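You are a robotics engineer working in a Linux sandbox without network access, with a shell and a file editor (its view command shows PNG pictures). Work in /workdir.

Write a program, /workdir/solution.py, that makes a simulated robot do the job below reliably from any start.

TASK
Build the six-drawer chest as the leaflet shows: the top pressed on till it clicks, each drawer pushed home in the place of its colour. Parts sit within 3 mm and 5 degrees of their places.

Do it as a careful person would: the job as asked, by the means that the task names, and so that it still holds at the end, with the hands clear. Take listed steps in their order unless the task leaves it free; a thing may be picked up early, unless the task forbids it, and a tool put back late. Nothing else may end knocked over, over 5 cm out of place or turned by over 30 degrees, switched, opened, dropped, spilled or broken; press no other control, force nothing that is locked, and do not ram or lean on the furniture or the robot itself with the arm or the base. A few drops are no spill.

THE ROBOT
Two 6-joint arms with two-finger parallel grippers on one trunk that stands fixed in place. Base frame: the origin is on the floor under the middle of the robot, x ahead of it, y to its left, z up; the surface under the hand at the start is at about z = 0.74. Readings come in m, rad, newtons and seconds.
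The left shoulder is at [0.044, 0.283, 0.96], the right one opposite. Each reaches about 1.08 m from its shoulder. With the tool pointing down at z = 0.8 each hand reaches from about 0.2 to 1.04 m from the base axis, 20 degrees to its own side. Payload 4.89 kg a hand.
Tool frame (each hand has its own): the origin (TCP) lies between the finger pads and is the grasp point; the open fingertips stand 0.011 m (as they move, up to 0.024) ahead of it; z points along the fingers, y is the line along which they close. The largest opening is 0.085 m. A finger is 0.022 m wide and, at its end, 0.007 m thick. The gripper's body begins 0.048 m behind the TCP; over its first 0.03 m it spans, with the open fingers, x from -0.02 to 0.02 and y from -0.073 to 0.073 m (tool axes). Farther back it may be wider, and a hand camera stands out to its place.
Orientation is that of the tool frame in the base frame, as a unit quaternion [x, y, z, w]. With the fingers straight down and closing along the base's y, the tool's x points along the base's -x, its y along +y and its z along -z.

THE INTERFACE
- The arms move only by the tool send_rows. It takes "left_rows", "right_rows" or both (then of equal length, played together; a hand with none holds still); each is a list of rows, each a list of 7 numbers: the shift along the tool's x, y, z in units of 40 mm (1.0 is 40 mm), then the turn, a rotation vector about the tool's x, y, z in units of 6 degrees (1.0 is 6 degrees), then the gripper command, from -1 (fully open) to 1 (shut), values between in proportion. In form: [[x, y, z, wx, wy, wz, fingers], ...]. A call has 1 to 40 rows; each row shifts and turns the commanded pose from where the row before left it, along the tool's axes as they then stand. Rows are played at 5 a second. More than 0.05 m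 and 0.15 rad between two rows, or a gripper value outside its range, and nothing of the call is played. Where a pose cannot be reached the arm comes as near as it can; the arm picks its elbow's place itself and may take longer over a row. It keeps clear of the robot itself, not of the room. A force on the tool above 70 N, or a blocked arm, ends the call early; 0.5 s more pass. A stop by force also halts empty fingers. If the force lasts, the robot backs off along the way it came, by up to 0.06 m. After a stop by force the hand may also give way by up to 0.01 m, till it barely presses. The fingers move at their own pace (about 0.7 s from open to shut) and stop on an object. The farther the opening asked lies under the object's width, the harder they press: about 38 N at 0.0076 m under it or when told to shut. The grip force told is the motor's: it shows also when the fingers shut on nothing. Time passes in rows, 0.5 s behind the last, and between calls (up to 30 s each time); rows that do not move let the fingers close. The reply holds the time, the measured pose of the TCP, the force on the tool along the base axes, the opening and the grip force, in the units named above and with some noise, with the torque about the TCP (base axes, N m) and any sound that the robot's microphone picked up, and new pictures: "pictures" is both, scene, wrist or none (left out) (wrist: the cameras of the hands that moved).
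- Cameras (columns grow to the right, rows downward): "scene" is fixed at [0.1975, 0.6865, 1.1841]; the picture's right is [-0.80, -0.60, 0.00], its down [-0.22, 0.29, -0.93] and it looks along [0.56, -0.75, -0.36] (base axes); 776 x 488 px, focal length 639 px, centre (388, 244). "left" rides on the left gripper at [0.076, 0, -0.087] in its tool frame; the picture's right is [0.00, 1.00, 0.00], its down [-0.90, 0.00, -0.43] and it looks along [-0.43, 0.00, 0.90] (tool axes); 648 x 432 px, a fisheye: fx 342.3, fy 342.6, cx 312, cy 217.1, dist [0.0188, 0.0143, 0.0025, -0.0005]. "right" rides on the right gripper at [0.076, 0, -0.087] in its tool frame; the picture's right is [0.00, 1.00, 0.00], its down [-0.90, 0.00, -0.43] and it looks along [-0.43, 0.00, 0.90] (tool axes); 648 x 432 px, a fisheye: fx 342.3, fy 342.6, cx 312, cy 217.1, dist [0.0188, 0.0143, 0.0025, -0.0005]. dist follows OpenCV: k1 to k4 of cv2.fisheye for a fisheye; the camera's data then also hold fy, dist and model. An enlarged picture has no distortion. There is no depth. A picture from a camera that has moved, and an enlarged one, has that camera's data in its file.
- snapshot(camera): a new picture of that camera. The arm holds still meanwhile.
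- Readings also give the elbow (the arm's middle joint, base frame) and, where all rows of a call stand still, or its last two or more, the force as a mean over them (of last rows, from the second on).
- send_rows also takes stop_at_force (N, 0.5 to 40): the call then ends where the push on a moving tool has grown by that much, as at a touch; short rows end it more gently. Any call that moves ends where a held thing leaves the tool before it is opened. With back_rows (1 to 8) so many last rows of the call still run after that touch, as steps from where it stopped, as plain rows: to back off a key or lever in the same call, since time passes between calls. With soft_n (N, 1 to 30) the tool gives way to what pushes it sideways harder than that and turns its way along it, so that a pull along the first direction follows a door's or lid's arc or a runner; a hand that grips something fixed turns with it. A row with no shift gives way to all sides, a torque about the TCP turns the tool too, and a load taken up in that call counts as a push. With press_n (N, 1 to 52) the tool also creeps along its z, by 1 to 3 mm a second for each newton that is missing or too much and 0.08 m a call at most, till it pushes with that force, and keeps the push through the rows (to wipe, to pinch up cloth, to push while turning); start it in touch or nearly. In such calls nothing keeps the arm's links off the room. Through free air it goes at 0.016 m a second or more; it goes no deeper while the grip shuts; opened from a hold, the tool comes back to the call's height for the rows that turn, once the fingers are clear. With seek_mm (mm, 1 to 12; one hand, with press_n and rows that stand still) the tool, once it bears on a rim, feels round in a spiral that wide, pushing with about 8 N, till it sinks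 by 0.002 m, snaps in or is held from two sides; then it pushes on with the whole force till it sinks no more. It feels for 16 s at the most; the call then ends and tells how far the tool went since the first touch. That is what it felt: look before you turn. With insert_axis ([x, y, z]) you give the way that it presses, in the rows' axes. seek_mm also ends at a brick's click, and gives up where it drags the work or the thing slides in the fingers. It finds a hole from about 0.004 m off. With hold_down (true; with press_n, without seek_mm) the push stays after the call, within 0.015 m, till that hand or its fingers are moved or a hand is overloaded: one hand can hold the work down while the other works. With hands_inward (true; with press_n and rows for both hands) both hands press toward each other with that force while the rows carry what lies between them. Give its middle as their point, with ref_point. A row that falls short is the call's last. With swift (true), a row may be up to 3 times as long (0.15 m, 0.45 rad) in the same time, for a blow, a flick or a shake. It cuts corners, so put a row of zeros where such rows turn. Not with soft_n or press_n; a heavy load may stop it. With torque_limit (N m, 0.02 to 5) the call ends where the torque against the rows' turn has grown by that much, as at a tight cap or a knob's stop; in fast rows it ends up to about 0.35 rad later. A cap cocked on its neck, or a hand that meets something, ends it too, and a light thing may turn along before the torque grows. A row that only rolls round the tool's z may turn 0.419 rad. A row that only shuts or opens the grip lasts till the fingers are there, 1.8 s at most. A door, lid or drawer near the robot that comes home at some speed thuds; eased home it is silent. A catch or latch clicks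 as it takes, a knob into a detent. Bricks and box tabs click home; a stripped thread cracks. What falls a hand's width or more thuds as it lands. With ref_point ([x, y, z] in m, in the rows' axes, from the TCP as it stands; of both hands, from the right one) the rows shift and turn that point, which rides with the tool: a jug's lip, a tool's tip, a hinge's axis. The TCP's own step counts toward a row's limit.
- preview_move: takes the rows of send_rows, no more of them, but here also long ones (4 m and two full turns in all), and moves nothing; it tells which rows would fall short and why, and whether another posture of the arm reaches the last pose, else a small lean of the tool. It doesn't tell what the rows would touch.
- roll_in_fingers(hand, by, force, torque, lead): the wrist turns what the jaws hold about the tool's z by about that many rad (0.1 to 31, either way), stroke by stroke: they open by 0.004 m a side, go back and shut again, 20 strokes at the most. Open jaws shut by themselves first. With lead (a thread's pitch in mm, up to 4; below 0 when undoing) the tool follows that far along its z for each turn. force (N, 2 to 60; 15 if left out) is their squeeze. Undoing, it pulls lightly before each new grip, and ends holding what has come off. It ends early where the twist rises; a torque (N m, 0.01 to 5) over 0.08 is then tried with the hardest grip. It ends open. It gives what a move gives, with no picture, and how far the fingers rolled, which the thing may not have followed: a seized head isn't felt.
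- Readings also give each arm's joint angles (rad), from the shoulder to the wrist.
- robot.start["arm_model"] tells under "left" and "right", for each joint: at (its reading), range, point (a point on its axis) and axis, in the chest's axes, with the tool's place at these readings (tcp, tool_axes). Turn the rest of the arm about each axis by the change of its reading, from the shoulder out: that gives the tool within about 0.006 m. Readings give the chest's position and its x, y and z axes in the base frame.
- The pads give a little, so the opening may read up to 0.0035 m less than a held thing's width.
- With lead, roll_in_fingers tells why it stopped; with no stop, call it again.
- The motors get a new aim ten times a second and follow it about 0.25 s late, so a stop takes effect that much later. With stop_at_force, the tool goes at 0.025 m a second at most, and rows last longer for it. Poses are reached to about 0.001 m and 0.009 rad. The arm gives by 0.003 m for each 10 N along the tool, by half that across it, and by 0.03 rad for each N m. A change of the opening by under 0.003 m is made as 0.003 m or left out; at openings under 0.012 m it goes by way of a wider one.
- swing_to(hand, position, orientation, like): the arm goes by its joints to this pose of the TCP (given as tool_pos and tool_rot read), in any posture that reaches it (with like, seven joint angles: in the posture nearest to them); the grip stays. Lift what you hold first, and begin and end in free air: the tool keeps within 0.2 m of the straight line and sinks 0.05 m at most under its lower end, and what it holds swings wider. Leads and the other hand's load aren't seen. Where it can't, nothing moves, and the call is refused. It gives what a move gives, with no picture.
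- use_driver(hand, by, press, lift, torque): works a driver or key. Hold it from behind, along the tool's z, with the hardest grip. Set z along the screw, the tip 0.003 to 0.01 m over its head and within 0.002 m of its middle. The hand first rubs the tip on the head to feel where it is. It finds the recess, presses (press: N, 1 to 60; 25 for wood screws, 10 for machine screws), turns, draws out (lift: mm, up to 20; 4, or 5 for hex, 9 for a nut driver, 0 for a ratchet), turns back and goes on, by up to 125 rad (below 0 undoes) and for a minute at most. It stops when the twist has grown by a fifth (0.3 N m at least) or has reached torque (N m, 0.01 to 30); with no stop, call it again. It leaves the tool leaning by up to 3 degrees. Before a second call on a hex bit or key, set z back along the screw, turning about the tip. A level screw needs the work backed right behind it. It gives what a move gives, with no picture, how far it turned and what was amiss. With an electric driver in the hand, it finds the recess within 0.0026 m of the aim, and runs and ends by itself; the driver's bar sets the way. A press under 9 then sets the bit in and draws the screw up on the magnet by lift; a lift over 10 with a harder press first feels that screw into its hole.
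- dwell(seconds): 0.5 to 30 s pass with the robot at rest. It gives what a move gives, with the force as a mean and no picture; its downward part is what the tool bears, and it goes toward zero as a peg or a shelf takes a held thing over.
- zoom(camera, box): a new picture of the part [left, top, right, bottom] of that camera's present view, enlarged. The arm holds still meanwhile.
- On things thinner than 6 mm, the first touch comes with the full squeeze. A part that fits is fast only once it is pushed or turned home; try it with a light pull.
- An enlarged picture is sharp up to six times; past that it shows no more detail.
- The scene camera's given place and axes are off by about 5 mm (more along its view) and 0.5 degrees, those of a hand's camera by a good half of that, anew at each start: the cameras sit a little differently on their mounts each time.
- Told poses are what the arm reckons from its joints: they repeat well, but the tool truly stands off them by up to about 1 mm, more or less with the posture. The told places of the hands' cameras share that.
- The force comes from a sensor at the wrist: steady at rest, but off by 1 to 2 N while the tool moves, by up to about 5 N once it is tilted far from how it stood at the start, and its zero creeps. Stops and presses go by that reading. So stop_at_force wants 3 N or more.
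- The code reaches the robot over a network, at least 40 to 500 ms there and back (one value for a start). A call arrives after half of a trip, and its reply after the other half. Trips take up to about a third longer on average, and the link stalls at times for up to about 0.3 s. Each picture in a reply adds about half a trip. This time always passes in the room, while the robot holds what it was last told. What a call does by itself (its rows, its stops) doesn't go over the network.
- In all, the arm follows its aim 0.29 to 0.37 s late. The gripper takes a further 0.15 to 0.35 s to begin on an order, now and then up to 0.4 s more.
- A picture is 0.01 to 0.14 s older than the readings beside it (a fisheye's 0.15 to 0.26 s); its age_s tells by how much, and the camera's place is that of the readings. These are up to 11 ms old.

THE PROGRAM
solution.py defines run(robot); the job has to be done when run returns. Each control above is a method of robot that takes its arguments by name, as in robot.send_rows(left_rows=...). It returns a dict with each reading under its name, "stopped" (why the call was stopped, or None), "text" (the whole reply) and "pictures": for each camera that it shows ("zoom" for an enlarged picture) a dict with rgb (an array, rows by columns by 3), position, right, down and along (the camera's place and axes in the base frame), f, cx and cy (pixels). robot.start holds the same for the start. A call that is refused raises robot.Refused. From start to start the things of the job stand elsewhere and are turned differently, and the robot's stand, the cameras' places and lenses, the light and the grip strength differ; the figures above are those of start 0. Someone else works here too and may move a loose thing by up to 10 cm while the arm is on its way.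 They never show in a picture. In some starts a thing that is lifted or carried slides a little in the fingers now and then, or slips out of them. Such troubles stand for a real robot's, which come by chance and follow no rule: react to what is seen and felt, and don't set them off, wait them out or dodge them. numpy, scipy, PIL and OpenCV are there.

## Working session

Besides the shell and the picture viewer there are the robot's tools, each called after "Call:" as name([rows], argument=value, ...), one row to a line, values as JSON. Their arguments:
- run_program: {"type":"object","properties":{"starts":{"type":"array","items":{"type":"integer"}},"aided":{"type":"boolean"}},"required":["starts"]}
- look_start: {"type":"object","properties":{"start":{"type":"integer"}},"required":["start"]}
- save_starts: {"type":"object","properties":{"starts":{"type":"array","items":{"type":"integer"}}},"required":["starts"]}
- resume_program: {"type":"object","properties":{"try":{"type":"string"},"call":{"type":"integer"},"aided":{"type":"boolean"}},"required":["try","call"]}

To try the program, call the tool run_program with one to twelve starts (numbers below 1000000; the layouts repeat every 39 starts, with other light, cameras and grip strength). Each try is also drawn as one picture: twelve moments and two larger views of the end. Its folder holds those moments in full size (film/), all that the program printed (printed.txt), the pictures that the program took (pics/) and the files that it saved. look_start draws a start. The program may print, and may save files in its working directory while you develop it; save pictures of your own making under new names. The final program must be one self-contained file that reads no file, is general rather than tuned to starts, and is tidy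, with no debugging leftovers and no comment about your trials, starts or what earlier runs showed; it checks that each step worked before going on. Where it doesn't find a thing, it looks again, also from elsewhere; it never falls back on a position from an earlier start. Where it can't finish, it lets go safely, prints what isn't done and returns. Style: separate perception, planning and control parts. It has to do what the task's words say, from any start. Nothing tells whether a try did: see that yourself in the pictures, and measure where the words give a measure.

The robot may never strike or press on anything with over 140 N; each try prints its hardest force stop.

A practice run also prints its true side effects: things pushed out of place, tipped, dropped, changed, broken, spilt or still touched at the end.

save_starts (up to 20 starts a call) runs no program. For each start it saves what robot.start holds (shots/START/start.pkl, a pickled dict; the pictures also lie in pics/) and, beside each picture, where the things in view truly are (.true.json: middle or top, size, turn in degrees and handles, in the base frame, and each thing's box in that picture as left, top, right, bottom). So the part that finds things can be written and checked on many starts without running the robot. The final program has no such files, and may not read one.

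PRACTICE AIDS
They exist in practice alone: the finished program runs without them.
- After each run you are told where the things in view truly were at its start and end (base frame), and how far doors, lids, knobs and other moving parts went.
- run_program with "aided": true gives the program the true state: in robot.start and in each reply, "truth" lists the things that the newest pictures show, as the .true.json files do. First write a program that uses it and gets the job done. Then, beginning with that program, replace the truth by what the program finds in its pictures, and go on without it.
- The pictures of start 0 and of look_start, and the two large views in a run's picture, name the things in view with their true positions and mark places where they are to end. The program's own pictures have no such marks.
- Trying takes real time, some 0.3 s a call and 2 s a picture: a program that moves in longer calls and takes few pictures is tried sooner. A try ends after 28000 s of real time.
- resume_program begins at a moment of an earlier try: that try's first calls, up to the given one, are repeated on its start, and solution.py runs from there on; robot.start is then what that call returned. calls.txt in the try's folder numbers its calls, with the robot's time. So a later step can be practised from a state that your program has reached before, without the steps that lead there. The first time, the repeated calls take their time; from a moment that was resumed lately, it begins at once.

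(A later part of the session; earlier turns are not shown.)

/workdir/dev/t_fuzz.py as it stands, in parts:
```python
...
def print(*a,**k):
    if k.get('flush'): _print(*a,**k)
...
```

Call:
run_program(starts=[50,42,43,56,78,79,83,84,85,86])

```text
start 50: the program ran to its end; ended at 1120 s after 569 calls; force stops 0; side effects: none; picture: runs/028_start50/film.png
truly, at the start (base frame, m): ribbed upright middle [0.85, 0.04, 0.811], turned -90.0 degrees; ribbed upright middle [0.85, 0.102, 0.811], turned -90.0 degrees; ribbed upright middle [0.85, 0.164, 0.811], turned -90.0 degrees; back sheet middle [0.83, 0.241, 0.811], turned 0.0 degrees; chest shelf middle [0.672, 0.002, 0.763], turned -90.0 degrees; chest shelf middle [0.672, 0.088, 0.763], turned -90.0 degrees; chest shelf middle [0.672, 0.174, 0.763], turned -90.0 degrees; chest shelf middle [0.672, 0.26, 0.763], turned -90.0 degrees; small yellow drawer middle [0.849, -0.362, 0.77], turned -90.0 degrees; small blue drawer middle [0.679, -0.27, 0.77], turned -90.0 degrees; small blue drawer middle [0.85, -0.515, 0.77], turned -123.0 degrees; small red drawer middle [0.86, -0.262, 0.77], turned 100.0 degrees; small red drawer middle [0.686, -0.491, 0.77], turned -60.0 degrees; small yellow drawer middle [0.655, -0.365, 0.77], turned -96.0 degrees; chest top middle [0.661, -0.12, 0.77], turned -90.0 degrees; chest frame middle [0.816, -0.12, 0.821], turned -90.0 degrees
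truly, at the end (base frame, m): ribbed upright middle [0.816, -0.185, 0.821], turned -90.0 degrees; ribbed upright middle [0.816, -0.12, 0.821], turned -90.0 degrees; ribbed upright middle [0.816, -0.054, 0.821], turned -90.0 degrees; back sheet middle [0.872, -0.119, 0.821], turned -90.0 degrees; chest shelf middle [0.814, -0.087, 0.799], turned -90.0 degrees; chest shelf middle [0.814, -0.153, 0.799], turned -90.0 degrees; chest shelf middle [0.813, -0.086, 0.84], turned -90.0 degrees; chest shelf middle [0.814, -0.153, 0.84], turned -90.0 degrees; small yellow drawer middle [0.802, -0.087, 0.78], turned -90.0 degrees; small blue drawer middle [0.803, -0.153, 0.78], turned -90.0 degrees; small blue drawer middle [0.802, -0.086, 0.821], turned -90.0 degrees; small red drawer middle [0.802, -0.086, 0.862], turned -90.0 degrees; small red drawer middle [0.803, -0.153, 0.821], turned -90.0 degrees; small yellow drawer middle [0.802, -0.153, 0.862], turned -90.0 degrees; chest top middle [0.817, -0.12, 0.9], turned -90.0 degrees
the bottom left drawer: the yellow drawer is no longer where it was
the top right drawer: the yellow drawer slipped out of the right hand
The chest is built.

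start 42: the program ran to its end; ended at 1082 s after 523 calls; force stops 0; side effects: none; picture: runs/028_start42/film.png
truly, at the start (base frame, m): ribbed upright middle [0.9, 0.14, 0.811], turned -90.0 degrees; ribbed upright middle [0.9, 0.202, 0.811], turned -90.0 degrees; ribbed upright middle [0.9, 0.264, 0.811], turned -90.0 degrees; back sheet middle [0.88, 0.341, 0.811], turned 0.0 degrees; chest shelf middle [0.722, 0.102, 0.763], turned -90.0 degrees; chest shelf middle [0.722, 0.188, 0.763], turned -90.0 degrees; chest shelf middle [0.722, 0.274, 0.763], turned -90.0 degrees; chest shelf middle [0.722, 0.36, 0.763], turned -90.0 degrees; small yellow drawer middle [0.899, -0.262, 0.77], turned -90.0 degrees; small blue drawer middle [0.729, -0.17, 0.77], turned -90.0 degrees; small blue drawer middle [0.921, -0.379, 0.77], turned -147.0 degrees; small red drawer middle [0.899, -0.17, 0.77], turned -90.0 degrees; small red drawer middle [0.699, -0.376, 0.77], turned 174.0 degrees; small yellow drawer middle [0.697, -0.257, 0.77], turned -90.0 degrees; chest top middle [0.711, -0.02, 0.77], turned -90.0 degrees; chest kit board middle [0.805, -0.02, 0.758], turned -90.0 degrees
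truly, at the end (base frame, m): ribbed upright middle [0.866, -0.085, 0.821], turned -90.0 degrees; ribbed upright middle [0.866, -0.02, 0.821], turned -90.0 degrees; ribbed upright middle [0.866, 0.046, 0.821], turned -90.0 degrees; back sheet middle [0.922, -0.02, 0.821], turned -90.0 degrees; chest shelf middle [0.864, 0.013, 0.799], turned -90.0 degrees; chest shelf middle [0.864, -0.053, 0.799], turned -90.0 degrees; chest shelf middle [0.864, 0.012, 0.84], turned -90.0 degrees; chest shelf middle [0.863, -0.053, 0.84], turned -90.0 degrees; small yellow drawer middle [0.852, 0.013, 0.78], turned -90.0 degrees; small blue drawer middle [0.853, -0.053, 0.78], turned -90.0 degrees; small blue drawer middle [0.853, 0.014, 0.821], turned -90.0 degrees; small red drawer middle [0.853, 0.014, 0.862], turned -90.0 degrees; small red drawer middle [0.853, -0.052, 0.821], turned -90.0 degrees; small yellow drawer middle [0.853, -0.053, 0.862], turned -90.0 degrees; chest top middle [0.867, -0.02, 0.9], turned -90.0 degrees
the bottom left drawer: the yellow drawer is no longer where it was
The chest is built.

start 43: the program ran to its end; ended at 1028 s after 530 calls; force stops 0; side effects: none; picture: runs/028_start43/film.png
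truly, at the start (base frame, m): ribbed upright middle [0.9, 0.14, 0.811], turned -90.0 degrees; ribbed upright middle [0.9, 0.202, 0.811], turned -90.0 degrees; ribbed upright middle [0.9, 0.264, 0.811], turned -90.0 degrees; back sheet middle [0.88, 0.341, 0.811], turned 0.0 degrees; chest shelf middle [0.722, 0.102, 0.763], turned -90.0 degrees; chest shelf middle [0.722, 0.188, 0.763], turned -90.0 degrees; chest shelf middle [0.722, 0.274, 0.763], turned -90.0 degrees; chest shelf middle [0.722, 0.36, 0.763], turned -90.0 degrees; small yellow drawer middle [0.899, -0.262, 0.77], turned -90.0 degrees; small blue drawer middle [0.729, -0.17, 0.77], turned -90.0 degrees; small blue drawer middle [0.899, -0.354, 0.77], turned -90.0 degrees; small red drawer middle [0.899, -0.17, 0.77], turned -90.0 degrees; small red drawer middle [0.767, -0.387, 0.77], turned 2.0 degrees; small yellow drawer middle [0.664, -0.285, 0.77], turned -161.0 degrees; chest top middle [0.711, -0.02, 0.77], turned -90.0 degrees; chest kit board middle [0.805, -0.02, 0.758], turned -90.0 degrees
truly, at the end (base frame, m): ribbed upright middle [0.866, -0.086, 0.821], turned -90.0 degrees; ribbed upright middle [0.866, -0.02, 0.821], turned -90.0 degrees; ribbed upright middle [0.866, 0.045, 0.821], turned -90.0 degrees; back sheet middle [0.922, -0.02, 0.821], turned -90.0 degrees; chest shelf middle [0.864, 0.012, 0.799], turned -90.0 degrees; chest shelf middle [0.864, -0.053, 0.799], turned -90.0 degrees; chest shelf middle [0.864, 0.012, 0.84], turned -90.0 degrees; chest shelf middle [0.864, -0.053, 0.84], turned -90.0 degrees; small yellow drawer middle [0.852, 0.012, 0.78], turned -90.0 degrees; small blue drawer middle [0.853, -0.053, 0.78], turned -90.0 degrees; small blue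 drawer middle [0.852, 0.013, 0.821], turned -90.0 degrees; small red drawer middle [0.852, 0.013, 0.862], turned -90.0 degrees; small red drawer middle [0.853, -0.053, 0.821], turned -90.0 degrees; small yellow drawer middle [0.853, -0.054, 0.862], turned -90.0 degrees; chest top middle [0.867, -0.02, 0.901], turned -90.0 degrees
The chest is built.

start 56: the program ran to its end; ended at 1106 s after 543 calls; force stops 0; side effects: none; picture: runs/028_start56/film.png
truly, at the start (base frame, m): ribbed upright middle [0.85, 0.04, 0.811], turned -90.0 degrees; ribbed upright middle [0.85, 0.102, 0.811], turned -90.0 degrees; ribbed upright middle [0.85, 0.164, 0.811], turned -90.0 degrees; back sheet middle [0.83, 0.241, 0.811], turned 0.0 degrees; chest shelf middle [0.672, 0.002, 0.763], turned -90.0 degrees; chest shelf middle [0.672, 0.088, 0.763], turned -90.0 degrees; chest shelf middle [0.672, 0.174, 0.763], turned -90.0 degrees; chest shelf middle [0.672, 0.26, 0.763], turned -90.0 degrees; small yellow drawer middle [0.849, -0.362, 0.77], turned -90.0 degrees; small blue drawer middle [0.679, -0.27, 0.77], turned -90.0 degrees; small blue drawer middle [0.9, -0.489, 0.77], turned -179.0 degrees; small red drawer middle [0.849, -0.27, 0.77], turned -90.0 degrees; small red drawer middle [0.779, -0.555, 0.769], turned 107.0 degrees; small yellow drawer middle [0.64, -0.523, 0.77], turned 155.0 degrees; chest top middle [0.661, -0.12, 0.77], turned -90.0 degrees; chest frame middle [0.816, -0.12, 0.821], turned -90.0 degrees
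truly, at the end (base frame, m): ribbed upright middle [0.816, -0.186, 0.821], turned -90.0 degrees; ribbed upright middle [0.816, -0.12, 0.821], turned -90.0 degrees; ribbed upright middle [0.816, -0.054, 0.821], turned -90.0 degrees; back sheet middle [0.872, -0.119, 0.821], turned -90.0 degrees; chest shelf middle [0.814, -0.087, 0.799], turned -90.0 degrees; chest shelf middle [0.813, -0.153, 0.799], turned -90.0 degrees; chest shelf middle [0.813, -0.087, 0.84], turned -90.0 degrees; chest shelf middle [0.814, -0.153, 0.84], turned -90.0 degrees; small yellow drawer middle [0.802, -0.086, 0.78], turned -90.0 degrees; small blue drawer middle [0.802, -0.152, 0.78], turned -90.0 degrees; small blue drawer middle [0.802, -0.088, 0.821], turned -90.0 degrees; small red drawer middle [0.801, -0.087, 0.862], turned -90.0 degrees; small red drawer middle [0.802, -0.153, 0.821], turned -90.0 degrees; small yellow drawer middle [0.802, -0.154, 0.862], turned -90.0 degrees; chest top middle [0.817, -0.12, 0.9], turned -90.0 degrees
the top left drawer: the red drawer slipped out of the right hand
The chest is built.

start 78: the program ran to its end; ended at 1161 s after 522 calls; force stops 0; side effects: none; picture: runs/028_start78/film.png
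truly, at the start (base frame, m): ribbed upright middle [0.85, 0.09, 0.811], turned -90.0 degrees; ribbed upright middle [0.85, 0.152, 0.811], turned -90.0 degrees; ribbed upright middle [0.85, 0.214, 0.811], turned -90.0 degrees; back sheet middle [0.83, 0.291, 0.811], turned 0.0 degrees; chest shelf middle [0.672, 0.052, 0.763], turned -90.0 degrees; chest shelf middle [0.672, 0.138, 0.763], turned -90.0 degrees; chest shelf middle [0.672, 0.224, 0.763], turned -90.0 degrees; chest shelf middle [0.672, 0.31, 0.763], turned -90.0 degrees; small yellow drawer middle [0.849, -0.312, 0.77], turned -90.0 degrees; small blue drawer middle [0.679, -0.22, 0.77], turned -90.0 degrees; small blue drawer middle [0.644, -0.493, 0.77], turned -84.0 degrees; small red drawer middle [0.849, -0.22, 0.77], turned -90.0 degrees; small red drawer middle [0.679, -0.404, 0.77], turned -90.0 degrees; small yellow drawer middle [0.679, -0.312, 0.77], turned -90.0 degrees; chest top middle [0.661, -0.07, 0.77], turned -90.0 degrees; chest kit board middle [0.755, -0.07, 0.758], turned -90.0 degrees
truly, at the end (base frame, m): ribbed upright middle [0.816, -0.136, 0.821], turned -90.0 degrees; ribbed upright middle [0.816, -0.07, 0.821], turned -90.0 degrees; ribbed upright middle [0.816, -0.005, 0.821], turned -90.0 degrees; back sheet middle [0.872, -0.07, 0.821], turned -90.0 degrees; chest shelf middle [0.814, -0.038, 0.799], turned -90.0 degrees; chest shelf middle [0.814, -0.103, 0.799], turned -90.0 degrees; chest shelf middle [0.814, -0.038, 0.84], turned -90.0 degrees; chest shelf middle [0.814, -0.104, 0.84], turned -90.0 degrees; small yellow drawer middle [0.803, -0.037, 0.78], turned -90.0 degrees; small blue drawer middle [0.803, -0.103, 0.78], turned -90.0 degrees; small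 blue drawer middle [0.802, -0.038, 0.821], turned -90.0 degrees; small red drawer middle [0.803, -0.037, 0.862], turned -90.0 degrees; small red drawer middle [0.802, -0.103, 0.821], turned -90.0 degrees; small yellow drawer middle [0.803, -0.102, 0.862], turned -90.0 degrees; chest top middle [0.817, -0.07, 0.9], turned -90.0 degrees
The chest is built.

start 79: the program ran to its end; ended at 1425 s after 619 calls; force stops 0; side effects: none; picture: runs/028_start79/film.png
truly, at the start (base frame, m): ribbed upright middle [0.9, 0.04, 0.811], turned -90.0 degrees; ribbed upright middle [0.9, 0.102, 0.811], turned -90.0 degrees; ribbed upright middle [0.9, 0.164, 0.811], turned -90.0 degrees; back sheet middle [0.88, 0.241, 0.811], turned 0.0 degrees; chest shelf middle [0.722, 0.002, 0.763], turned -90.0 degrees; chest shelf middle [0.722, 0.088, 0.763], turned -90.0 degrees; chest shelf middle [0.722, 0.174, 0.763], turned -90.0 degrees; chest shelf middle [0.722, 0.26, 0.763], turned -90.0 degrees; small yellow drawer middle [0.899, -0.362, 0.77], turned -90.0 degrees; small blue drawer middle [0.687, -0.287, 0.77], turned 90.0 degrees; small blue drawer middle [0.894, -0.494, 0.77], turned -96.0 degrees; small red drawer middle [0.899, -0.27, 0.77], turned -90.0 degrees; small red drawer middle [0.684, -0.489, 0.77], turned 53.0 degrees; small yellow drawer middle [0.729, -0.362, 0.77], turned -90.0 degrees; chest top middle [0.676, -0.14, 0.77], turned 100.0 degrees; chest kit board middle [0.805, -0.12, 0.758], turned -90.0 degrees
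truly, at the end (base frame, m): ribbed upright middle [0.866, -0.186, 0.821], turned -90.0 degrees; ribbed upright middle [0.866, -0.121, 0.821], turned -90.0 degrees; ribbed upright middle [0.866, -0.055, 0.821], turned -90.0 degrees; back sheet middle [0.922, -0.12, 0.821], turned -90.0 degrees; chest shelf middle [0.863, -0.088, 0.799], turned -90.0 degrees; chest shelf middle [0.863, -0.153, 0.799], turned -90.0 degrees; chest shelf middle [0.864, -0.087, 0.84], turned -90.0 degrees; chest shelf middle [0.864, -0.154, 0.84], turned -90.0 degrees; small yellow drawer middle [0.852, -0.087, 0.78], turned -90.0 degrees; small blue drawer middle [0.852, -0.087, 0.821], turned -90.0 degrees; small blue drawer middle [0.852, -0.153, 0.78], turned -90.0 degrees; small red drawer middle [0.852, -0.087, 0.862], turned -90.0 degrees; small red drawer middle [0.852, -0.154, 0.821], turned -90.0 degrees; small yellow drawer middle [0.852, -0.153, 0.862], turned -90.0 degrees; chest top middle [0.867, -0.12, 0.9], turned -90.0 degrees
the lower left shelf: the shelf is not seen in its place
The chest is built.

start 83: the program ran to its end; ended at 1374 s after 662 calls; force stops 0; side effects: none; picture: runs/028_start83/film.png
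truly, at the start (base frame, m): ribbed upright middle [0.9, 0.14, 0.811], turned -90.0 degrees; ribbed upright middle [0.9, 0.202, 0.811], turned -90.0 degrees; ribbed upright middle [0.9, 0.264, 0.811], turned -90.0 degrees; back sheet middle [0.88, 0.341, 0.811], turned 0.0 degrees; chest shelf middle [0.722, 0.102, 0.763], turned -90.0 degrees; chest shelf middle [0.722, 0.188, 0.763], turned -90.0 degrees; chest shelf middle [0.722, 0.274, 0.763], turned -90.0 degrees; chest shelf middle [0.722, 0.36, 0.763], turned -90.0 degrees; small yellow drawer middle [0.9, -0.262, 0.77], turned -90.0 degrees; small blue drawer middle [0.73, -0.17, 0.77], turned -90.0 degrees; small blue drawer middle [0.947, -0.407, 0.77], turned -8.0 degrees; small red drawer middle [0.875, -0.174, 0.77], turned 86.0 degrees; small red drawer middle [0.719, -0.406, 0.77], turned -23.0 degrees; small yellow drawer middle [0.693, -0.27, 0.77], turned 85.0 degrees; chest top middle [0.711, -0.02, 0.77], turned -90.0 degrees; chest kit board middle [0.805, -0.02, 0.758], turned -90.0 degrees
truly, at the end (base frame, m): ribbed upright middle [0.865, -0.086, 0.821], turned -90.0 degrees; ribbed upright middle [0.865, -0.02, 0.821], turned -90.0 degrees; ribbed upright middle [0.866, 0.046, 0.821], turned -90.0 degrees; back sheet middle [0.922, -0.02, 0.821], turned -90.0 degrees; chest shelf middle [0.863, 0.013, 0.799], turned -91.0 degrees; chest shelf middle [0.864, -0.053, 0.799], turned -90.0 degrees; chest shelf middle [0.863, 0.012, 0.84], turned -90.0 degrees; chest shelf middle [0.864, -0.053, 0.84], turned -90.0 degrees; small yellow drawer middle [0.852, 0.013, 0.78], turned -90.0 degrees; small blue drawer middle [0.852, -0.053, 0.78], turned -90.0 degrees; small blue drawer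 middle [0.852, 0.013, 0.821], turned -91.0 degrees; small red drawer middle [0.853, -0.052, 0.821], turned -90.0 degrees; small red drawer middle [0.852, 0.013, 0.862], turned -90.0 degrees; small yellow drawer middle [0.852, -0.053, 0.862], turned -90.0 degrees; chest top middle [0.867, -0.02, 0.9], turned -90.0 degrees
the left upright: the upright slipped out of the left hand
the lower left shelf: the shelf slipped out of the left hand
the middle right drawer: the red drawer sits askew in the fingers
the top right drawer: the yellow drawer slipped out of the right hand
The chest is built.

start 84: the program ran to its end; ended at 1677 s after 700 calls; force stops 0; side effects: none; picture: runs/028_start84/film.png
truly, at the start (base frame, m): ribbed upright middle [0.85, 0.14, 0.811], turned -90.0 degrees; ribbed upright middle [0.85, 0.202, 0.811], turned -90.0 degrees; ribbed upright middle [0.85, 0.264, 0.811], turned -90.0 degrees; back sheet middle [0.83, 0.341, 0.811], turned 0.0 degrees; chest shelf middle [0.672, 0.102, 0.763], turned -90.0 degrees; chest shelf middle [0.672, 0.188, 0.763], turned -90.0 degrees; chest shelf middle [0.672, 0.274, 0.763], turned -90.0 degrees; chest shelf middle [0.672, 0.36, 0.763], turned -90.0 degrees; small yellow drawer middle [0.828, -0.256, 0.77], turned -88.0 degrees; small blue drawer middle [0.679, -0.17, 0.77], turned -90.0 degrees; small blue drawer middle [0.8, -0.43, 0.77], turned 46.0 degrees; small red drawer middle [0.849, -0.17, 0.77], turned -90.0 degrees; small red drawer middle [0.645, -0.386, 0.77], turned -28.0 degrees; small yellow drawer middle [0.679, -0.262, 0.77], turned -90.0 degrees; chest top middle [0.661, -0.02, 0.77], turned -90.0 degrees; chest kit board middle [0.755, -0.02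, 0.758], turned -90.0 degrees
truly, at the end (base frame, m): ribbed upright middle [0.816, -0.086, 0.821], turned -90.0 degrees; ribbed upright middle [0.815, -0.021, 0.821], turned -90.0 degrees; ribbed upright middle [0.815, 0.046, 0.821], turned -90.0 degrees; back sheet middle [0.872, -0.02, 0.821], turned -90.0 degrees; chest shelf middle [0.813, 0.013, 0.799], turned -90.0 degrees; chest shelf middle [0.813, -0.053, 0.799], turned -90.0 degrees; chest shelf middle [0.813, 0.012, 0.84], turned -90.0 degrees; chest shelf middle [0.813, -0.053, 0.84], turned -90.0 degrees; small yellow drawer middle [0.802, 0.013, 0.78], turned -90.0 degrees; small blue drawer middle [0.802, -0.053, 0.78], turned -89.0 degrees; small blue drawer middle [0.802, 0.013, 0.821], turned -90.0 degrees; small red drawer middle [0.802, 0.013, 0.862], turned -90.0 degrees; small red drawer middle [0.802, -0.053, 0.821], turned -90.0 degrees; small yellow drawer middle [0.802, -0.054, 0.862], turned -90.0 degrees; chest top middle [0.817, -0.02, 0.9], turned -90.0 degrees
the lower right shelf: the shelf slipped out of the left hand
the bottom left drawer: the yellow drawer slipped out of the right hand
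the middle left drawer: the right hand did not close on the blue drawer
the middle left drawer: the blue drawer slipped out of the right hand
the top left drawer: the red drawer slipped out of the right hand
The chest is built.

start 85: the program ran to its end; ended at 1115 s after 551 calls; force stops 0; side effects: none; picture: runs/028_start85/film.png
truly, at the start (base frame, m): ribbed upright middle [0.9, 0.09, 0.811], turned -90.0 degrees; ribbed upright middle [0.9, 0.152, 0.811], turned -90.0 degrees; ribbed upright middle [0.9, 0.214, 0.811], turned -90.0 degrees; back sheet middle [0.88, 0.291, 0.811], turned 0.0 degrees; chest shelf middle [0.722, 0.052, 0.763], turned -90.0 degrees; chest shelf middle [0.722, 0.138, 0.763], turned -90.0 degrees; chest shelf middle [0.722, 0.224, 0.763], turned -90.0 degrees; chest shelf middle [0.722, 0.31, 0.763], turned -90.0 degrees; small yellow drawer middle [0.899, -0.312, 0.77], turned -90.0 degrees; small blue drawer middle [0.729, -0.22, 0.77], turned -90.0 degrees; small blue drawer middle [0.9, -0.448, 0.77], turned -111.0 degrees; small red drawer middle [0.899, -0.22, 0.77], turned -90.0 degrees; small red drawer middle [0.671, -0.451, 0.77], turned 43.0 degrees; small yellow drawer middle [0.68, -0.327, 0.77], turned 89.0 degrees; chest top middle [0.711, -0.07, 0.77], turned -90.0 degrees; chest kit board middle [0.805, -0.07, 0.758], turned -90.0 degrees
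truly, at the end (base frame, m): ribbed upright middle [0.866, -0.136, 0.821], turned -90.0 degrees; ribbed upright middle [0.866, -0.07, 0.821], turned -90.0 degrees; ribbed upright middle [0.865, -0.005, 0.821], turned -90.0 degrees; back sheet middle [0.922, -0.07, 0.821], turned -90.0 degrees; chest shelf middle [0.864, -0.037, 0.799], turned -90.0 degrees; chest shelf middle [0.864, -0.103, 0.799], turned -90.0 degrees; chest shelf middle [0.864, -0.037, 0.84], turned -90.0 degrees; chest shelf middle [0.864, -0.102, 0.84], turned -90.0 degrees; small yellow drawer middle [0.852, -0.037, 0.78], turned -90.0 degrees; small blue drawer middle [0.852, -0.103, 0.78], turned -90.0 degrees; small blue drawer middle [0.852, -0.036, 0.821], turned -90.0 degrees; small red drawer middle [0.852, -0.037, 0.862], turned -90.0 degrees; small red drawer middle [0.852, -0.103, 0.821], turned -90.0 degrees; small yellow drawer middle [0.852, -0.103, 0.862], turned -90.0 degrees; chest top middle [0.867, -0.07, 0.9], turned -90.0 degrees
The chest is built.

start 86: the program ran to its end; ended at 1090 s after 542 calls; force stops 0; side effects: none; picture: runs/028_start86/film.png
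truly, at the start (base frame, m): ribbed upright middle [0.9, 0.14, 0.811], turned -90.0 degrees; ribbed upright middle [0.9, 0.202, 0.811], turned -90.0 degrees; ribbed upright middle [0.9, 0.264, 0.811], turned -90.0 degrees; back sheet middle [0.88, 0.341, 0.811], turned 0.0 degrees; chest shelf middle [0.722, 0.102, 0.763], turned -90.0 degrees; chest shelf middle [0.722, 0.188, 0.763], turned -90.0 degrees; chest shelf middle [0.722, 0.274, 0.763], turned -90.0 degrees; chest shelf middle [0.722, 0.36, 0.763], turned -90.0 degrees; small yellow drawer middle [0.899, -0.262, 0.77], turned -90.0 degrees; small blue drawer middle [0.729, -0.17, 0.77], turned -90.0 degrees; small blue drawer middle [0.882, -0.414, 0.77], turned -93.0 degrees; small red drawer middle [0.899, -0.17, 0.77], turned -90.0 degrees; small red drawer middle [0.69, -0.433, 0.77], turned 93.0 degrees; small yellow drawer middle [0.707, -0.312, 0.77], turned 103.0 degrees; chest top middle [0.711, -0.02, 0.77], turned -90.0 degrees; chest kit board middle [0.805, -0.02, 0.758], turned -90.0 degrees
truly, at the end (base frame, m): ribbed upright middle [0.866, -0.086, 0.821], turned -90.0 degrees; ribbed upright middle [0.866, -0.02, 0.821], turned -90.0 degrees; ribbed upright middle [0.866, 0.045, 0.821], turned -90.0 degrees; back sheet middle [0.922, -0.02, 0.821], turned -90.0 degrees; chest shelf middle [0.864, 0.012, 0.799], turned -90.0 degrees; chest shelf middle [0.864, -0.053, 0.799], turned -90.0 degrees; chest shelf middle [0.863, 0.012, 0.84], turned -90.0 degrees; chest shelf middle [0.864, -0.053, 0.84], turned -90.0 degrees; small yellow drawer middle [0.852, 0.013, 0.78], turned -90.0 degrees; small blue drawer middle [0.852, -0.053, 0.78], turned -90.0 degrees; small blue drawer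 middle [0.852, 0.013, 0.821], turned -90.0 degrees; small red drawer middle [0.852, -0.053, 0.821], turned -90.0 degrees; small red drawer middle [0.852, 0.013, 0.862], turned -90.0 degrees; small yellow drawer middle [0.852, -0.054, 0.862], turned -90.0 degrees; chest top middle [0.867, -0.02, 0.9], turned -90.0 degrees
the bottom left drawer: the yellow drawer is no longer where it was
The chest is built.
```

```bash
cd /workdir; cp -r src dev/src_v17; for s in 50 42 43 56 78 79 83 84 85 86; do echo "== $s"; grep -E "felt|frame \[|^.{0,12}frame " runs/028_start$s/log.txt | grep -vE "gauge|seat|part in" | cut -c1-170; done; cat dev/lg.sh
```

```text
== 50
[  64] frame (816.81 -119.26 753.43 | 0.00 0.00 -0.01) [np.float64(0.69), np.float64(0.85), np.float64(0.88), np.float64(0.82), np.float64(0.73), np.float64(0.91), np.flo
[  81] felt left True -2.0 [-0.55 -0.85  0.59]
[  99] felt right True -1.6 [0.76 1.21 0.26]
[ 103] frame (816.73 -119.15 751.63 | 0.00 0.00 -0.01) [np.float64(0.69), np.float64(0.85), np.float64(0.88), np.float64(0.83), np.float64(0.73), np.float64(0.91), np.flo
== 42
[  65] frame (866.94 -20.07 754.21 | -0.00 -0.00 -0.02) [np.float64(0.76), np.float64(0.87), np.float64(0.94), np.float64(0.9), np.float64(0.66), np.float64(0.9), np.floa
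[  84] felt left True -2.88 [-1.1  -1.32  2.13]
[ 105] felt right True -1.68 [ 0.39  0.41 -1.3 ]
[ 112] frame (866.81 -20.06 751.93 | 0.00 -0.00 -0.02) [np.float64(0.76), np.float64(0.87), np.float64(0.93), np.float64(0.9), np.float64(0.65), np.float64(0.9), np.float
== 43
[  65] frame (866.99 -20.42 753.33 | -0.00 -0.00 0.04) [np.float64(0.75), np.float64(0.9), np.float64(0.92), np.float64(0.91), np.float64(0.74), np.float64(0.91), np.floa
[  83] felt left True -1.3 [-0.03  1.37 -2.41]
[ 103] felt right True -1.3 [-0.78  0.84 -0.42]
[ 106] frame (866.91 -20.42 752.03 | -0.00 -0.00 0.04) [np.float64(0.75), np.float64(0.9), np.float64(0.92), np.float64(0.91), np.float64(0.74), np.float64(0.91), np.floa
== 56
[  68] frame (816.07 -120.20 754.10 | -0.00 0.00 -0.05) [np.float64(0.73), np.float64(0.87), np.float64(0.89), np.float64(0.83), np.float64(0.69), np.float64(0.9), np.flo
[  86] felt left True -1.67 [-0.36  0.97  1.34]
[ 107] felt right True -2.07 [-0.69  0.99 -0.64]
[ 113] frame (815.99 -120.08 752.23 | -0.00 0.00 -0.04) [np.float64(0.73), np.float64(0.86), np.float64(0.88), np.float64(0.83), np.float64(0.69), np.float64(0.9), np.flo
== 78
[  66] frame (816.76 -69.49 751.63 | 0.00 0.00 -0.14) [np.float64(0.65), np.float64(0.87), np.float64(0.91), np.float64(0.84), np.float64(0.67), np.float64(0.75), np.floa
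[  86] felt left True -0.09 [0.48 0.33 2.36]
[ 106] felt right True -0.89 [-1.55  0.08  0.53]
[ 109] frame (816.72 -69.49 751.13 | 0.00 0.00 -0.15) [np.float64(0.65), np.float64(0.88), np.float64(0.91), np.float64(0.84), np.float64(0.67), np.float64(0.75), np.floa
== 79
[  64] frame (866.63 -119.52 753.34 | 0.00 0.00 -0.06) [np.float64(0.64), np.float64(0.83), np.float64(0.89), np.float64(0.88), np.float64(0.68), np.float64(0.9), np.floa
[  81] felt left True -1.4 [1.28 0.49 0.28]
[ 103] felt right True -1.9 [-0.19  1.15  0.1 ]
[ 107] frame (866.48 -119.60 751.68 | -0.00 0.00 -0.04) [np.float64(0.64), np.float64(0.83), np.float64(0.89), np.float64(0.88), np.float64(0.69), np.float64(0.9), np.flo
== 83
[  66] frame (866.38 -19.89 753.25 | -0.00 0.00 0.09) [np.float64(0.65), np.float64(0.86), np.float64(0.89), np.float64(0.84), np.float64(0.66), np.float64(0.87), np.floa
[  85] felt left True -1.21 [ 0.85 -0.38 -0.98]
[ 106] felt right True -1.31 [ 0.18 -0.37 -0.46]
[ 112] frame (866.31 -19.90 751.98 | -0.00 0.00 0.09) [np.float64(0.65), np.float64(0.86), np.float64(0.89), np.float64(0.84), np.float64(0.67), np.float64(0.87), np.floa
== 84
[  69] frame (816.08 -20.03 752.36 | 0.00 0.00 0.10) [np.float64(0.74), np.float64(0.9), np.float64(0.92), np.float64(0.85), np.float64(0.71), np.float64(0.88), np.float6
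[  89] felt left True -0.73 [ 0.88  1.25 -0.28]
[ 110] felt right True -1.03 [-0.91  0.26 -0.46]
[ 117] frame (816.01 -20.05 751.48 | 0.00 0.00 0.09) [np.float64(0.74), np.float64(0.9), np.float64(0.92), np.float64(0.85), np.float64(0.7), np.float64(0.88), np.float64
== 85
[  63] frame (866.89 -69.81 753.28 | -0.00 -0.00 0.05) [np.float64(0.64), np.float64(0.87), np.float64(0.91), np.float64(0.83), np.float64(0.65), np.float64(0.88), np.flo
[  80] felt left True -1.44 [-2.64  1.58 -2.23]
[ 101] felt right True -1.04 [0.3  0.14 1.52]
[ 104] frame (866.78 -69.87 752.03 | -0.00 -0.00 0.05) [np.float64(0.64), np.float64(0.87), np.float64(0.91), np.float64(0.83), np.float64(0.65), np.float64(0.89), np.flo
== 86
[  60] frame (866.26 -20.20 753.05 | 0.00 0.00 -0.09) [np.float64(0.78), np.float64(0.89), np.float64(0.92), np.float64(0.9), np.float64(0.65), np.float64(0.9), np.float6
[  77] felt left True -0.72 [ 0.49  1.09 -1.55]
[  98] felt right True -1.42 [1.14 0.57 0.27]
[ 102] frame (866.19 -20.23 751.98 | 0.00 0.00 -0.10) [np.float64(0.78), np.float64(0.89), np.float64(0.92), np.float64(0.9), np.float64(0.65), np.float64(0.9), np.float6
# lg.sh RUN [from-pattern]: the log without the calls
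grep -v "^\[ *[0-9]*\]     #\|CHECKPOINT\|eases\|candidate\|part in frame\|leaflet cluster\|settled\|marks\|^\[ *[0-9]*\] found\|fits \[[0-9.]*\]" /workdir/runs/$1/log.txt | sed 's/ frame (.*//; s/^\[ *[0-9]*\] //' | cut -c1-150
```

```bash
cd /workdir; grep -n "lower left shelf" runs/028_start79/log.txt; awk '/STEP the lower left shelf/,/STEP the lower right shelf/' runs/028_start79/log.txt | cut -c1-220 | head -80
```

```text
189:[ 695] STEP the lower left shelf grey
[ 695] STEP the lower left shelf grey
[ 695]   eases []
[ 695]   eases 1.6584327342658447
[ 704]     resting fits [0.99]
[ 704]   still there shelf 0.99 (1.16 -0.23 -0.45 | 0.00 -0.00 0.02)
[ 704]   marks shelf [1. 0.]
[ 717]     fits [0.74, 0.36, 0.99]
[ 717]   gauge shelf 0.99 moved (11.58 0.03 -3.53 | 0.11 19.83 -0.03) frame (866.66 -119.61 751.77 | 0.00 0.00 0.05)
[ 717]         part in frame (-189.07 122.16 62.05 | -0.04 19.83 -0.05)
[ 717] CHECKPOINT call 232 t=None fetched
[ 724]     fits [0.99]
[ 724]   gauge shelf 0.99 moved (-2.99 0.04 -0.20 | 0.10 -0.04 0.02) frame (867.14 -119.69 751.45 | -0.00 0.00 -0.03)
[ 724]         part in frame (-198.05 32.71 55.27 | 0.06 -0.49 0.07)
[ 726]   settled after 1 [[-0.33, 0.02, -0.22], [-0.33, 0.25, -0.27]]
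[ 735]     #237 t=537 left [761.6 -86.7 822. ] err [0. 0. 0.] [0. 0. 0.] F [ 1.8  0.8 -0.4] T [-0.06, 0.17, -0.12] gap 54.8 | stopped in row 31 (left hand): the force on the tool changed by as much as was asked; the comm
[ 735]   slid True (-35.50 0.00 7.50 | -0.19 -0.07 0.07) [ 1.8  0.8 -0.4]
[ 744]     fits [0.32, 0.89]
[ 744]   gauge shelf 0.89 moved (-3.02 -0.03 -2.94 | 0.12 -0.50 -0.02) frame (867.17 -119.63 751.54 | -0.00 0.00 -0.04)
[ 744]         part in frame (-196.64 32.35 51.96 | 0.34 -0.48 0.01)
[ 747]   settled after 1 [[0.68, 0.34, -0.09], [0.68, 0.44, 0.04]]
[ 758]     #241 t=553 left [770.9 -86.5 825.4] err [0. 0. 0.] [0. 0. 0.] F [-1.4  0.4  2.8] T [-0.07, 0.18, -0.13] gap 54.8 | stopped in row 33 (left hand): the force on the tool changed by as much as was asked; the comm
[ 758]   slid True (-29.29 0.10 7.86 | -0.07 -0.48 0.05) [-1.38  0.41  2.79]
[ 768]     fits [0.9]
[ 768]   gauge shelf 0.9 moved (-1.48 0.12 -0.75 | 0.10 0.36 0.05) frame (867.17 -119.94 751.51 | -0.00 0.00 -0.03)
[ 768]         part in frame (-196.81 33.17 55.02 | 0.03 -0.12 0.10)
[ 772]   settled after 2 [[-0.91, -0.01, -0.29], [-0.91, -0.02, -0.36]]
[ 780]   slid False (-29.41 -0.26 8.21 | 0.08 0.04 -0.00) [ 1.99  0.94 -0.07]
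[ 782]     #247 t=572 left [771.9 -87.5 825.8] err [0. 0. 0.] [0. 0. 0.] F [1.5 0.3 0.1] T [-0.03, 0.17, -0.11] gap 54.8 | stopped in row 3 (left hand): the force on the tool changed by as much as was asked; the commande
[ 791]     fits [0.27, 0.23, 0.23, 0.23, 0.24, 0.26, 0.46, 0.43, 0.42, 0.52]
[ 791]     seen 0.52 face 0.08
[ 791]   seat shelf 0.0 (-63.42 1.72 0.26 | -0.15 0.06 -2.09) frame (866.56 -119.53 751.47 | 0.00 0.00 -0.04)
[ 796]     fits [0.23, 0.1, 0.21, 0.17, 0.23, 0.24, 0.22, 0.28, 0.33, 0.34]
[ 796]     seen 0.34 face 0.46
[ 796]   seat shelf 0.0 (-61.54 -0.48 0.41 | -0.03 -0.00 -0.01) frame (866.49 -119.46 751.32 | -0.00 0.00 -0.05)
[ 802]     fits [0.34, 0.45, 0.28, 0.28, 0.36, 0.35, 0.4, 0.53, 0.66, 0.52]
[ 802]     seen 0.66 face 0.32
[ 802]   seat shelf 0.0 (-48.00 -1.32 -0.25 | 1.02 -0.83 1.78) frame (866.23 -119.85 751.27 | -0.00 0.00 -0.03)
[ 810]     fits [0.19, 0.13, 0.14, 0.17, 0.15, 0.2, 0.17, 0.18, 0.16, 0.17]
[ 810]     seen 0.2 face 0.19
[ 810]   seat shelf 0.0 (-32.22 1.09 0.43 | -0.23 0.21 0.28) frame (866.89 -120.23 751.44 | 0.00 0.00 -0.10)
[ 810] TROUBLE the shelf is not seen in its place
[ 813] CHECKPOINT call 258 t=596.3 stood down
[ 840]     resting fits [0.89, 0.67, 0.67]
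[ 840]   candidate drawer (720.57 -516.39 752.21 | -0.00 0.00 142.67) 0.89
[ 840]     resting fits [0.93, 0.72, 0.72]
[ 840]   candidate drawer (682.29 -360.95 752.08 | 0.00 0.00 -0.12) 0.93
[ 840]     resting fits [0.96, 0.76, 0.76]
[ 840]   candidate drawer (851.67 -361.15 752.19 | -0.00 -0.00 -0.04) 0.96
[ 841]     resting fits [0.9, 0.66, 0.66]
[ 841]   candidate drawer (847.07 -487.40 751.92 | -0.00 -0.00 -6.27) 0.9
[ 841]     resting fits [0.87, 0.67, 0.67]
[ 841]   candidate drawer (851.83 -269.39 752.10 | -0.00 -0.00 -0.09) 0.87
[ 841]     resting fits [0.85, 0.65, 0.65]
[ 841]   candidate drawer (734.03 -286.52 752.53 | -0.00 0.00 179.60) 0.85
[ 841] found [('red drawer', '(-146.39 -396.54 0.70 | -0.00 0.00 142.70)'), ('yellow drawer', '(-184.75 -241.12 0.58 | 0.00 -0.00 -0.09)'), ('yellow drawer', '(-15.37 -241.22 0.69 | 0.00 -0.00 -0.00)'), ('blue drawer', '
[ 842]     resting fits [0.88]
[ 842]   candidate shelf (665.40 260.89 762.99 | 0.00 -0.00 -0.09) 0.88
[ 842]   marks shelf [1. 0.]
[ 842]     resting fits [0.99]
[ 842]   candidate shelf (665.28 88.47 762.61 | 0.00 -0.00 -0.02) 0.99
[ 842]   marks shelf [1. 0.]
[ 842]     resting fits [0.99]
[ 842]   candidate shelf (665.34 174.80 762.64 | -0.00 -0.00 -0.07) 0.99
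[ 842]   marks shelf [1. 0.]
[ 842]     resting fits [0.26]
[ 842]   candidate shelf (784.32 -88.93 806.95 | 0.09 0.03 5.20) 0.26
[ 843]     resting fits [0.18]
[ 843]   candidate shelf (961.84 -252.93 763.76 | -0.00 -0.00 2.13) 0.18
[ 843]     resting fits [0.27]
[ 843]   candidate shelf (948.46 -244.69 763.56 | -0.00 -0.00 1.65) 0.27
[ 843]     resting fits [0.23]
[ 843]   candidate shelf (954.88 -276.81 762.91 | 0.00 0.00 -11.70) 0.23
[ 843]     resting fits [0.35]
[ 843]   candidate shelf (959.77 -407.45 763.91 | 0.00 0.00 1.35) 0.35
[ 843]     resting fits [0.3]
[ 843]   candidate shelf (959.51 -537.17 763.53 | 0.00 0.00 -20.60) 0.3
[ 843]     resting fits [0.34]
[ 843]   candidate shelf (955.22 -361.49 763.35 | -0.00 0.00 -2.21) 0.34
[ 843]     resting fits [0.19]
[ 843]   candidate shelf (964.01 -237.29 762.93 | 0.00 0.00 -10.37) 0.19
```

```bash
cd /workdir; awk '/STEP the lower left shelf/,/STEP the lower right shelf/' runs/028_start79/log.txt | grep -v "candidate\|resting fits\|marks" | cut -c1-200 | tail -n +35; ls runs/028_start79 | grep -i "shelf" | head -40; cat dev/mont.py
```

```text
[ 802]   seat shelf 0.0 (-48.00 -1.32 -0.25 | 1.02 -0.83 1.78) frame (866.23 -119.85 751.27 | -0.00 0.00 -0.03)
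[ 810]     fits [0.19, 0.13, 0.14, 0.17, 0.15, 0.2, 0.17, 0.18, 0.16, 0.17]
[ 810]     seen 0.2 face 0.19
[ 810]   seat shelf 0.0 (-32.22 1.09 0.43 | -0.23 0.21 0.28) frame (866.89 -120.23 751.44 | 0.00 0.00 -0.10)
[ 810] TROUBLE the shelf is not seen in its place
[ 813] CHECKPOINT call 258 t=596.3 stood down
[ 841] found [('red drawer', '(-146.39 -396.54 0.70 | -0.00 0.00 142.70)'), ('yellow drawer', '(-184.75 -241.12 0.58 | 0.00 -0.00 -0.09)'), ('yellow drawer', '(-15.37 -241.22 0.69 | 0.00 -0.00 -0.00)'
[ 843] found [('shelf', '(-201.98 380.71 11.49 | 0.00 -0.00 -0.06)'), ('shelf', '(-202.00 208.29 11.11 | 0.00 -0.00 0.01)'), ('shelf', '(-201.99 294.62 11.13 | 0.00 -0.00 -0.04)')]
[ 846] found []
[ 871] found []
[ 873] found []
[ 876]   fallen? shelf (744.95 -284.75 765.97 | -176.23 -2.09 179.01) 0.6 False
[ 876]   fallen? shelf (735.52 -285.16 757.57 | -0.64 -0.62 179.52) 0.88 False
[ 876]   fallen? shelf (777.86 88.15 764.76 | -179.92 0.13 179.98) 0.52 False
[ 877]   fallen? shelf (801.82 -144.73 774.34 | 0.92 -89.45 178.09) 0.54 True
[ 877]   fallen? shelf (940.35 -183.41 826.10 | -89.50 -0.36 -179.45) 0.0 False
[ 877]   fallen? shelf (739.76 -292.63 776.17 | -160.84 -11.72 175.89) 0.5 True
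[ 877]   fallen? shelf (725.67 144.70 908.50 | -179.90 0.15 179.99) 0.59 True
[ 878]   fallen? shelf (837.03 -37.93 880.83 | -179.78 1.31 -89.95) 0.22 True
[ 878]   fallen? shelf (667.37 85.94 743.06 | 11.37 -0.85 1.76) 0.14 True
[ 878]   fallen? shelf (909.58 -203.58 859.15 | -84.89 -4.79 -178.62) 0.59 True
[ 878]   fallen? shelf (775.38 -86.87 751.16 | 0.24 -60.75 -0.25) 0.92 True
[ 878]   fallen? shelf (725.85 124.74 913.21 | -176.79 0.45 179.94) 0.62 True
[ 878]   fallen? shelf (802.06 -85.00 770.82 | -133.34 -87.70 -45.13) 0.36 True
[ 919]   way up (776.40 -86.82 753.32 | 0.18 -60.56 -0.08) 0.93 775 28
[ 919]   way up (777.25 -87.00 753.33 | 179.37 -65.24 0.48) 0.57 819 330
[ 920]   way up (829.13 -86.79 853.45 | 179.94 60.75 -179.94) 0.94 709 45
[ 920]   way up (831.76 -86.75 851.99 | -0.02 60.74 -179.90) 0.94 709 45
[ 921] fallen shelf 0.93 (-90.79 33.07 1.81 | 0.18 -60.56 -0.04) 6
[ 921] CHECKPOINT call 294 t=None surveyed again
[ 921]   eases [-170.6, -16.8, -16.8, -162.1, -15.9, -15.9]
[ 926]   chain [('left', '(57.00 0.00 20.65 | 180.00 -45.00 180.00)', np.float64(55.2)), ('right', '(5.00 0.00 14.50 | 180.00 35.00 180.00)', 55.2)]
[ 951]     fits [0.95]
[ 951]   gauge shelf 0.95 moved (-0.26 -0.05 -0.57 | 0.05 -0.06 0.33) frame (866.36 -119.86 751.97 | 0.00 0.00 0.07)
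[ 951]         part in frame (-132.98 32.89 43.96 | -0.30 -60.51 0.42)
[ 951]   hold out [('left', '(57.52 -0.26 22.35 | -179.93 -45.22 179.62)', np.float64(55.2)), ('right', '(5.00 0.00 14.50 | 180.00 35.00 180.00)', 55.2)] (706.56 -56.84 876.79 | -0.16 -2.19 90.19)
[ 968]     fits [0.95]
[ 968]   gauge shelf 0.95 moved (1.18 0.13 -0.36 | 0.37 -0.19 0.02) frame (866.44 -119.41 751.57 | -0.00 0.00 0.05)
[ 968]         part in frame (-161.11 63.84 125.92 | 0.29 -2.44 90.00)
[ 968]   hold out [('left', '(56.41 -0.27 22.52 | -179.40 -45.41 179.23)', np.float64(55.2)), ('right', '(5.00 0.00 14.50 | 180.00 35.00 180.00)', 55.2)] (706.47 -56.84 876.35 | -0.00 -2.24 90.03)
[ 996] CHECKPOINT call 316 t=741.3 fetched
[1011]     fits [0.99]
[1011]   gauge shelf 0.99 moved (2.06 0.31 0.67 | -0.15 -0.08 -0.05) frame (867.41 -120.14 751.48 | 0.00 0.00 -0.09)
[1011]         part in frame (-193.62 34.18 56.00 | 0.11 -0.05 0.37)
[1018]   settled after 3 [[0.13, 0.2, -0.3], [0.13, 0.14, -0.27]]
[1027]   slid False (-29.07 0.84 6.10 | -0.00 -0.01 -0.03) [ 0.2   0.05 -0.24]
[1039]     fits [0.99]
[1039]     seen 0.99 face 0.99
[1039]   seat shelf 1.0 (-28.63 0.38 -1.18 | -0.37 -0.67 -0.16) frame (866.51 -119.72 751.93 | -0.00 0.00 -0.14)
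[1052]   pushed False [ 0.1  0.6 -0.2] [-0.11  0.17  0.18]
[1061]     fits [0.99]
[1061]     seen 0.99 face 1.0
[1061]   seat shelf 1.0 (-0.57 -0.51 0.88 | 0.13 0.56 -0.66) frame (867.01 -119.10 751.36 | -0.00 0.00 0.38)
[1061] CHECKPOINT call 336 t=None placed
[1061] STEP the lower right shelf grey
d030_there_shelf.jpg
d031_gauge_shelf.jpg
d032_gauge_shelf.jpg
d033_gauge_shelf.jpg
d034_gauge_shelf.jpg
d035_seat_shelf.jpg
d036_seat_shelf.jpg
d037_seat_shelf.jpg
d038_seat_shelf.jpg
d039_fallen_shelf.jpg
d040_gauge_shelf.jpg
d041_gauge_shelf.jpg
d042_gauge_shelf.jpg
d043_seat_shelf.jpg
d044_seat_shelf.jpg
d045_there_shelf.jpg
d046_gauge_shelf.jpg
d047_gauge_shelf.jpg
d048_seat_shelf.jpg
d049_seat_shelf.jpg
d050_there_shelf.jpg
d051_gauge_shelf.jpg
d052_gauge_shelf.jpg
d053_seat_shelf.jpg
d054_seat_shelf.jpg
d055_there_shelf.jpg
d056_gauge_shelf.jpg
d057_gauge_shelf.jpg
d058_seat_shelf.jpg
d059_seat_shelf.jpg
import sys, cv2, numpy as np
def mont(files,out='/tmp/m.png',cols=3,size=648):
    ims=[]
    for f in files:
        im=cv2.imread(f); s=size/max(im.shape[:2]); im=cv2.resize(im,None,fx=s,fy=s,interpolation=cv2.INTER_AREA if s<1 else cv2.INTER_CUBIC)
        cv2.putText(im,f.split('/')[-1],(5,18),0,0.6,(255,0,255),2); ims.append(im)
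    h=max(i.shape[0] for i in ims)
    ims=[cv2.copyMakeBorder(i,0,h-i.shape[0],0,size-i.shape[1],cv2.BORDER_CONSTANT) for i in ims]
    while len(ims)%cols: ims.append(ims[0]*0)
    cv2.imwrite(out,np.vstack([np.hstack(ims[i:i+cols]) for i in range(0,len(ims),cols)]))
if __name__=='__main__':
    a=sys.argv[1:]; mont(a[3:],a[0],int(a[1]),int(a[2]))
```

```bash
cd /workdir/runs/028_start79; python3 /workdir/dev/mont.py /tmp/m.png 3 560 d031* d032* d033* d034* d035* d037*; python3 -c "
import cv2;print(cv2.imread('/tmp/m.png').shape)"
```

```text
(1120, 1680, 3)
```

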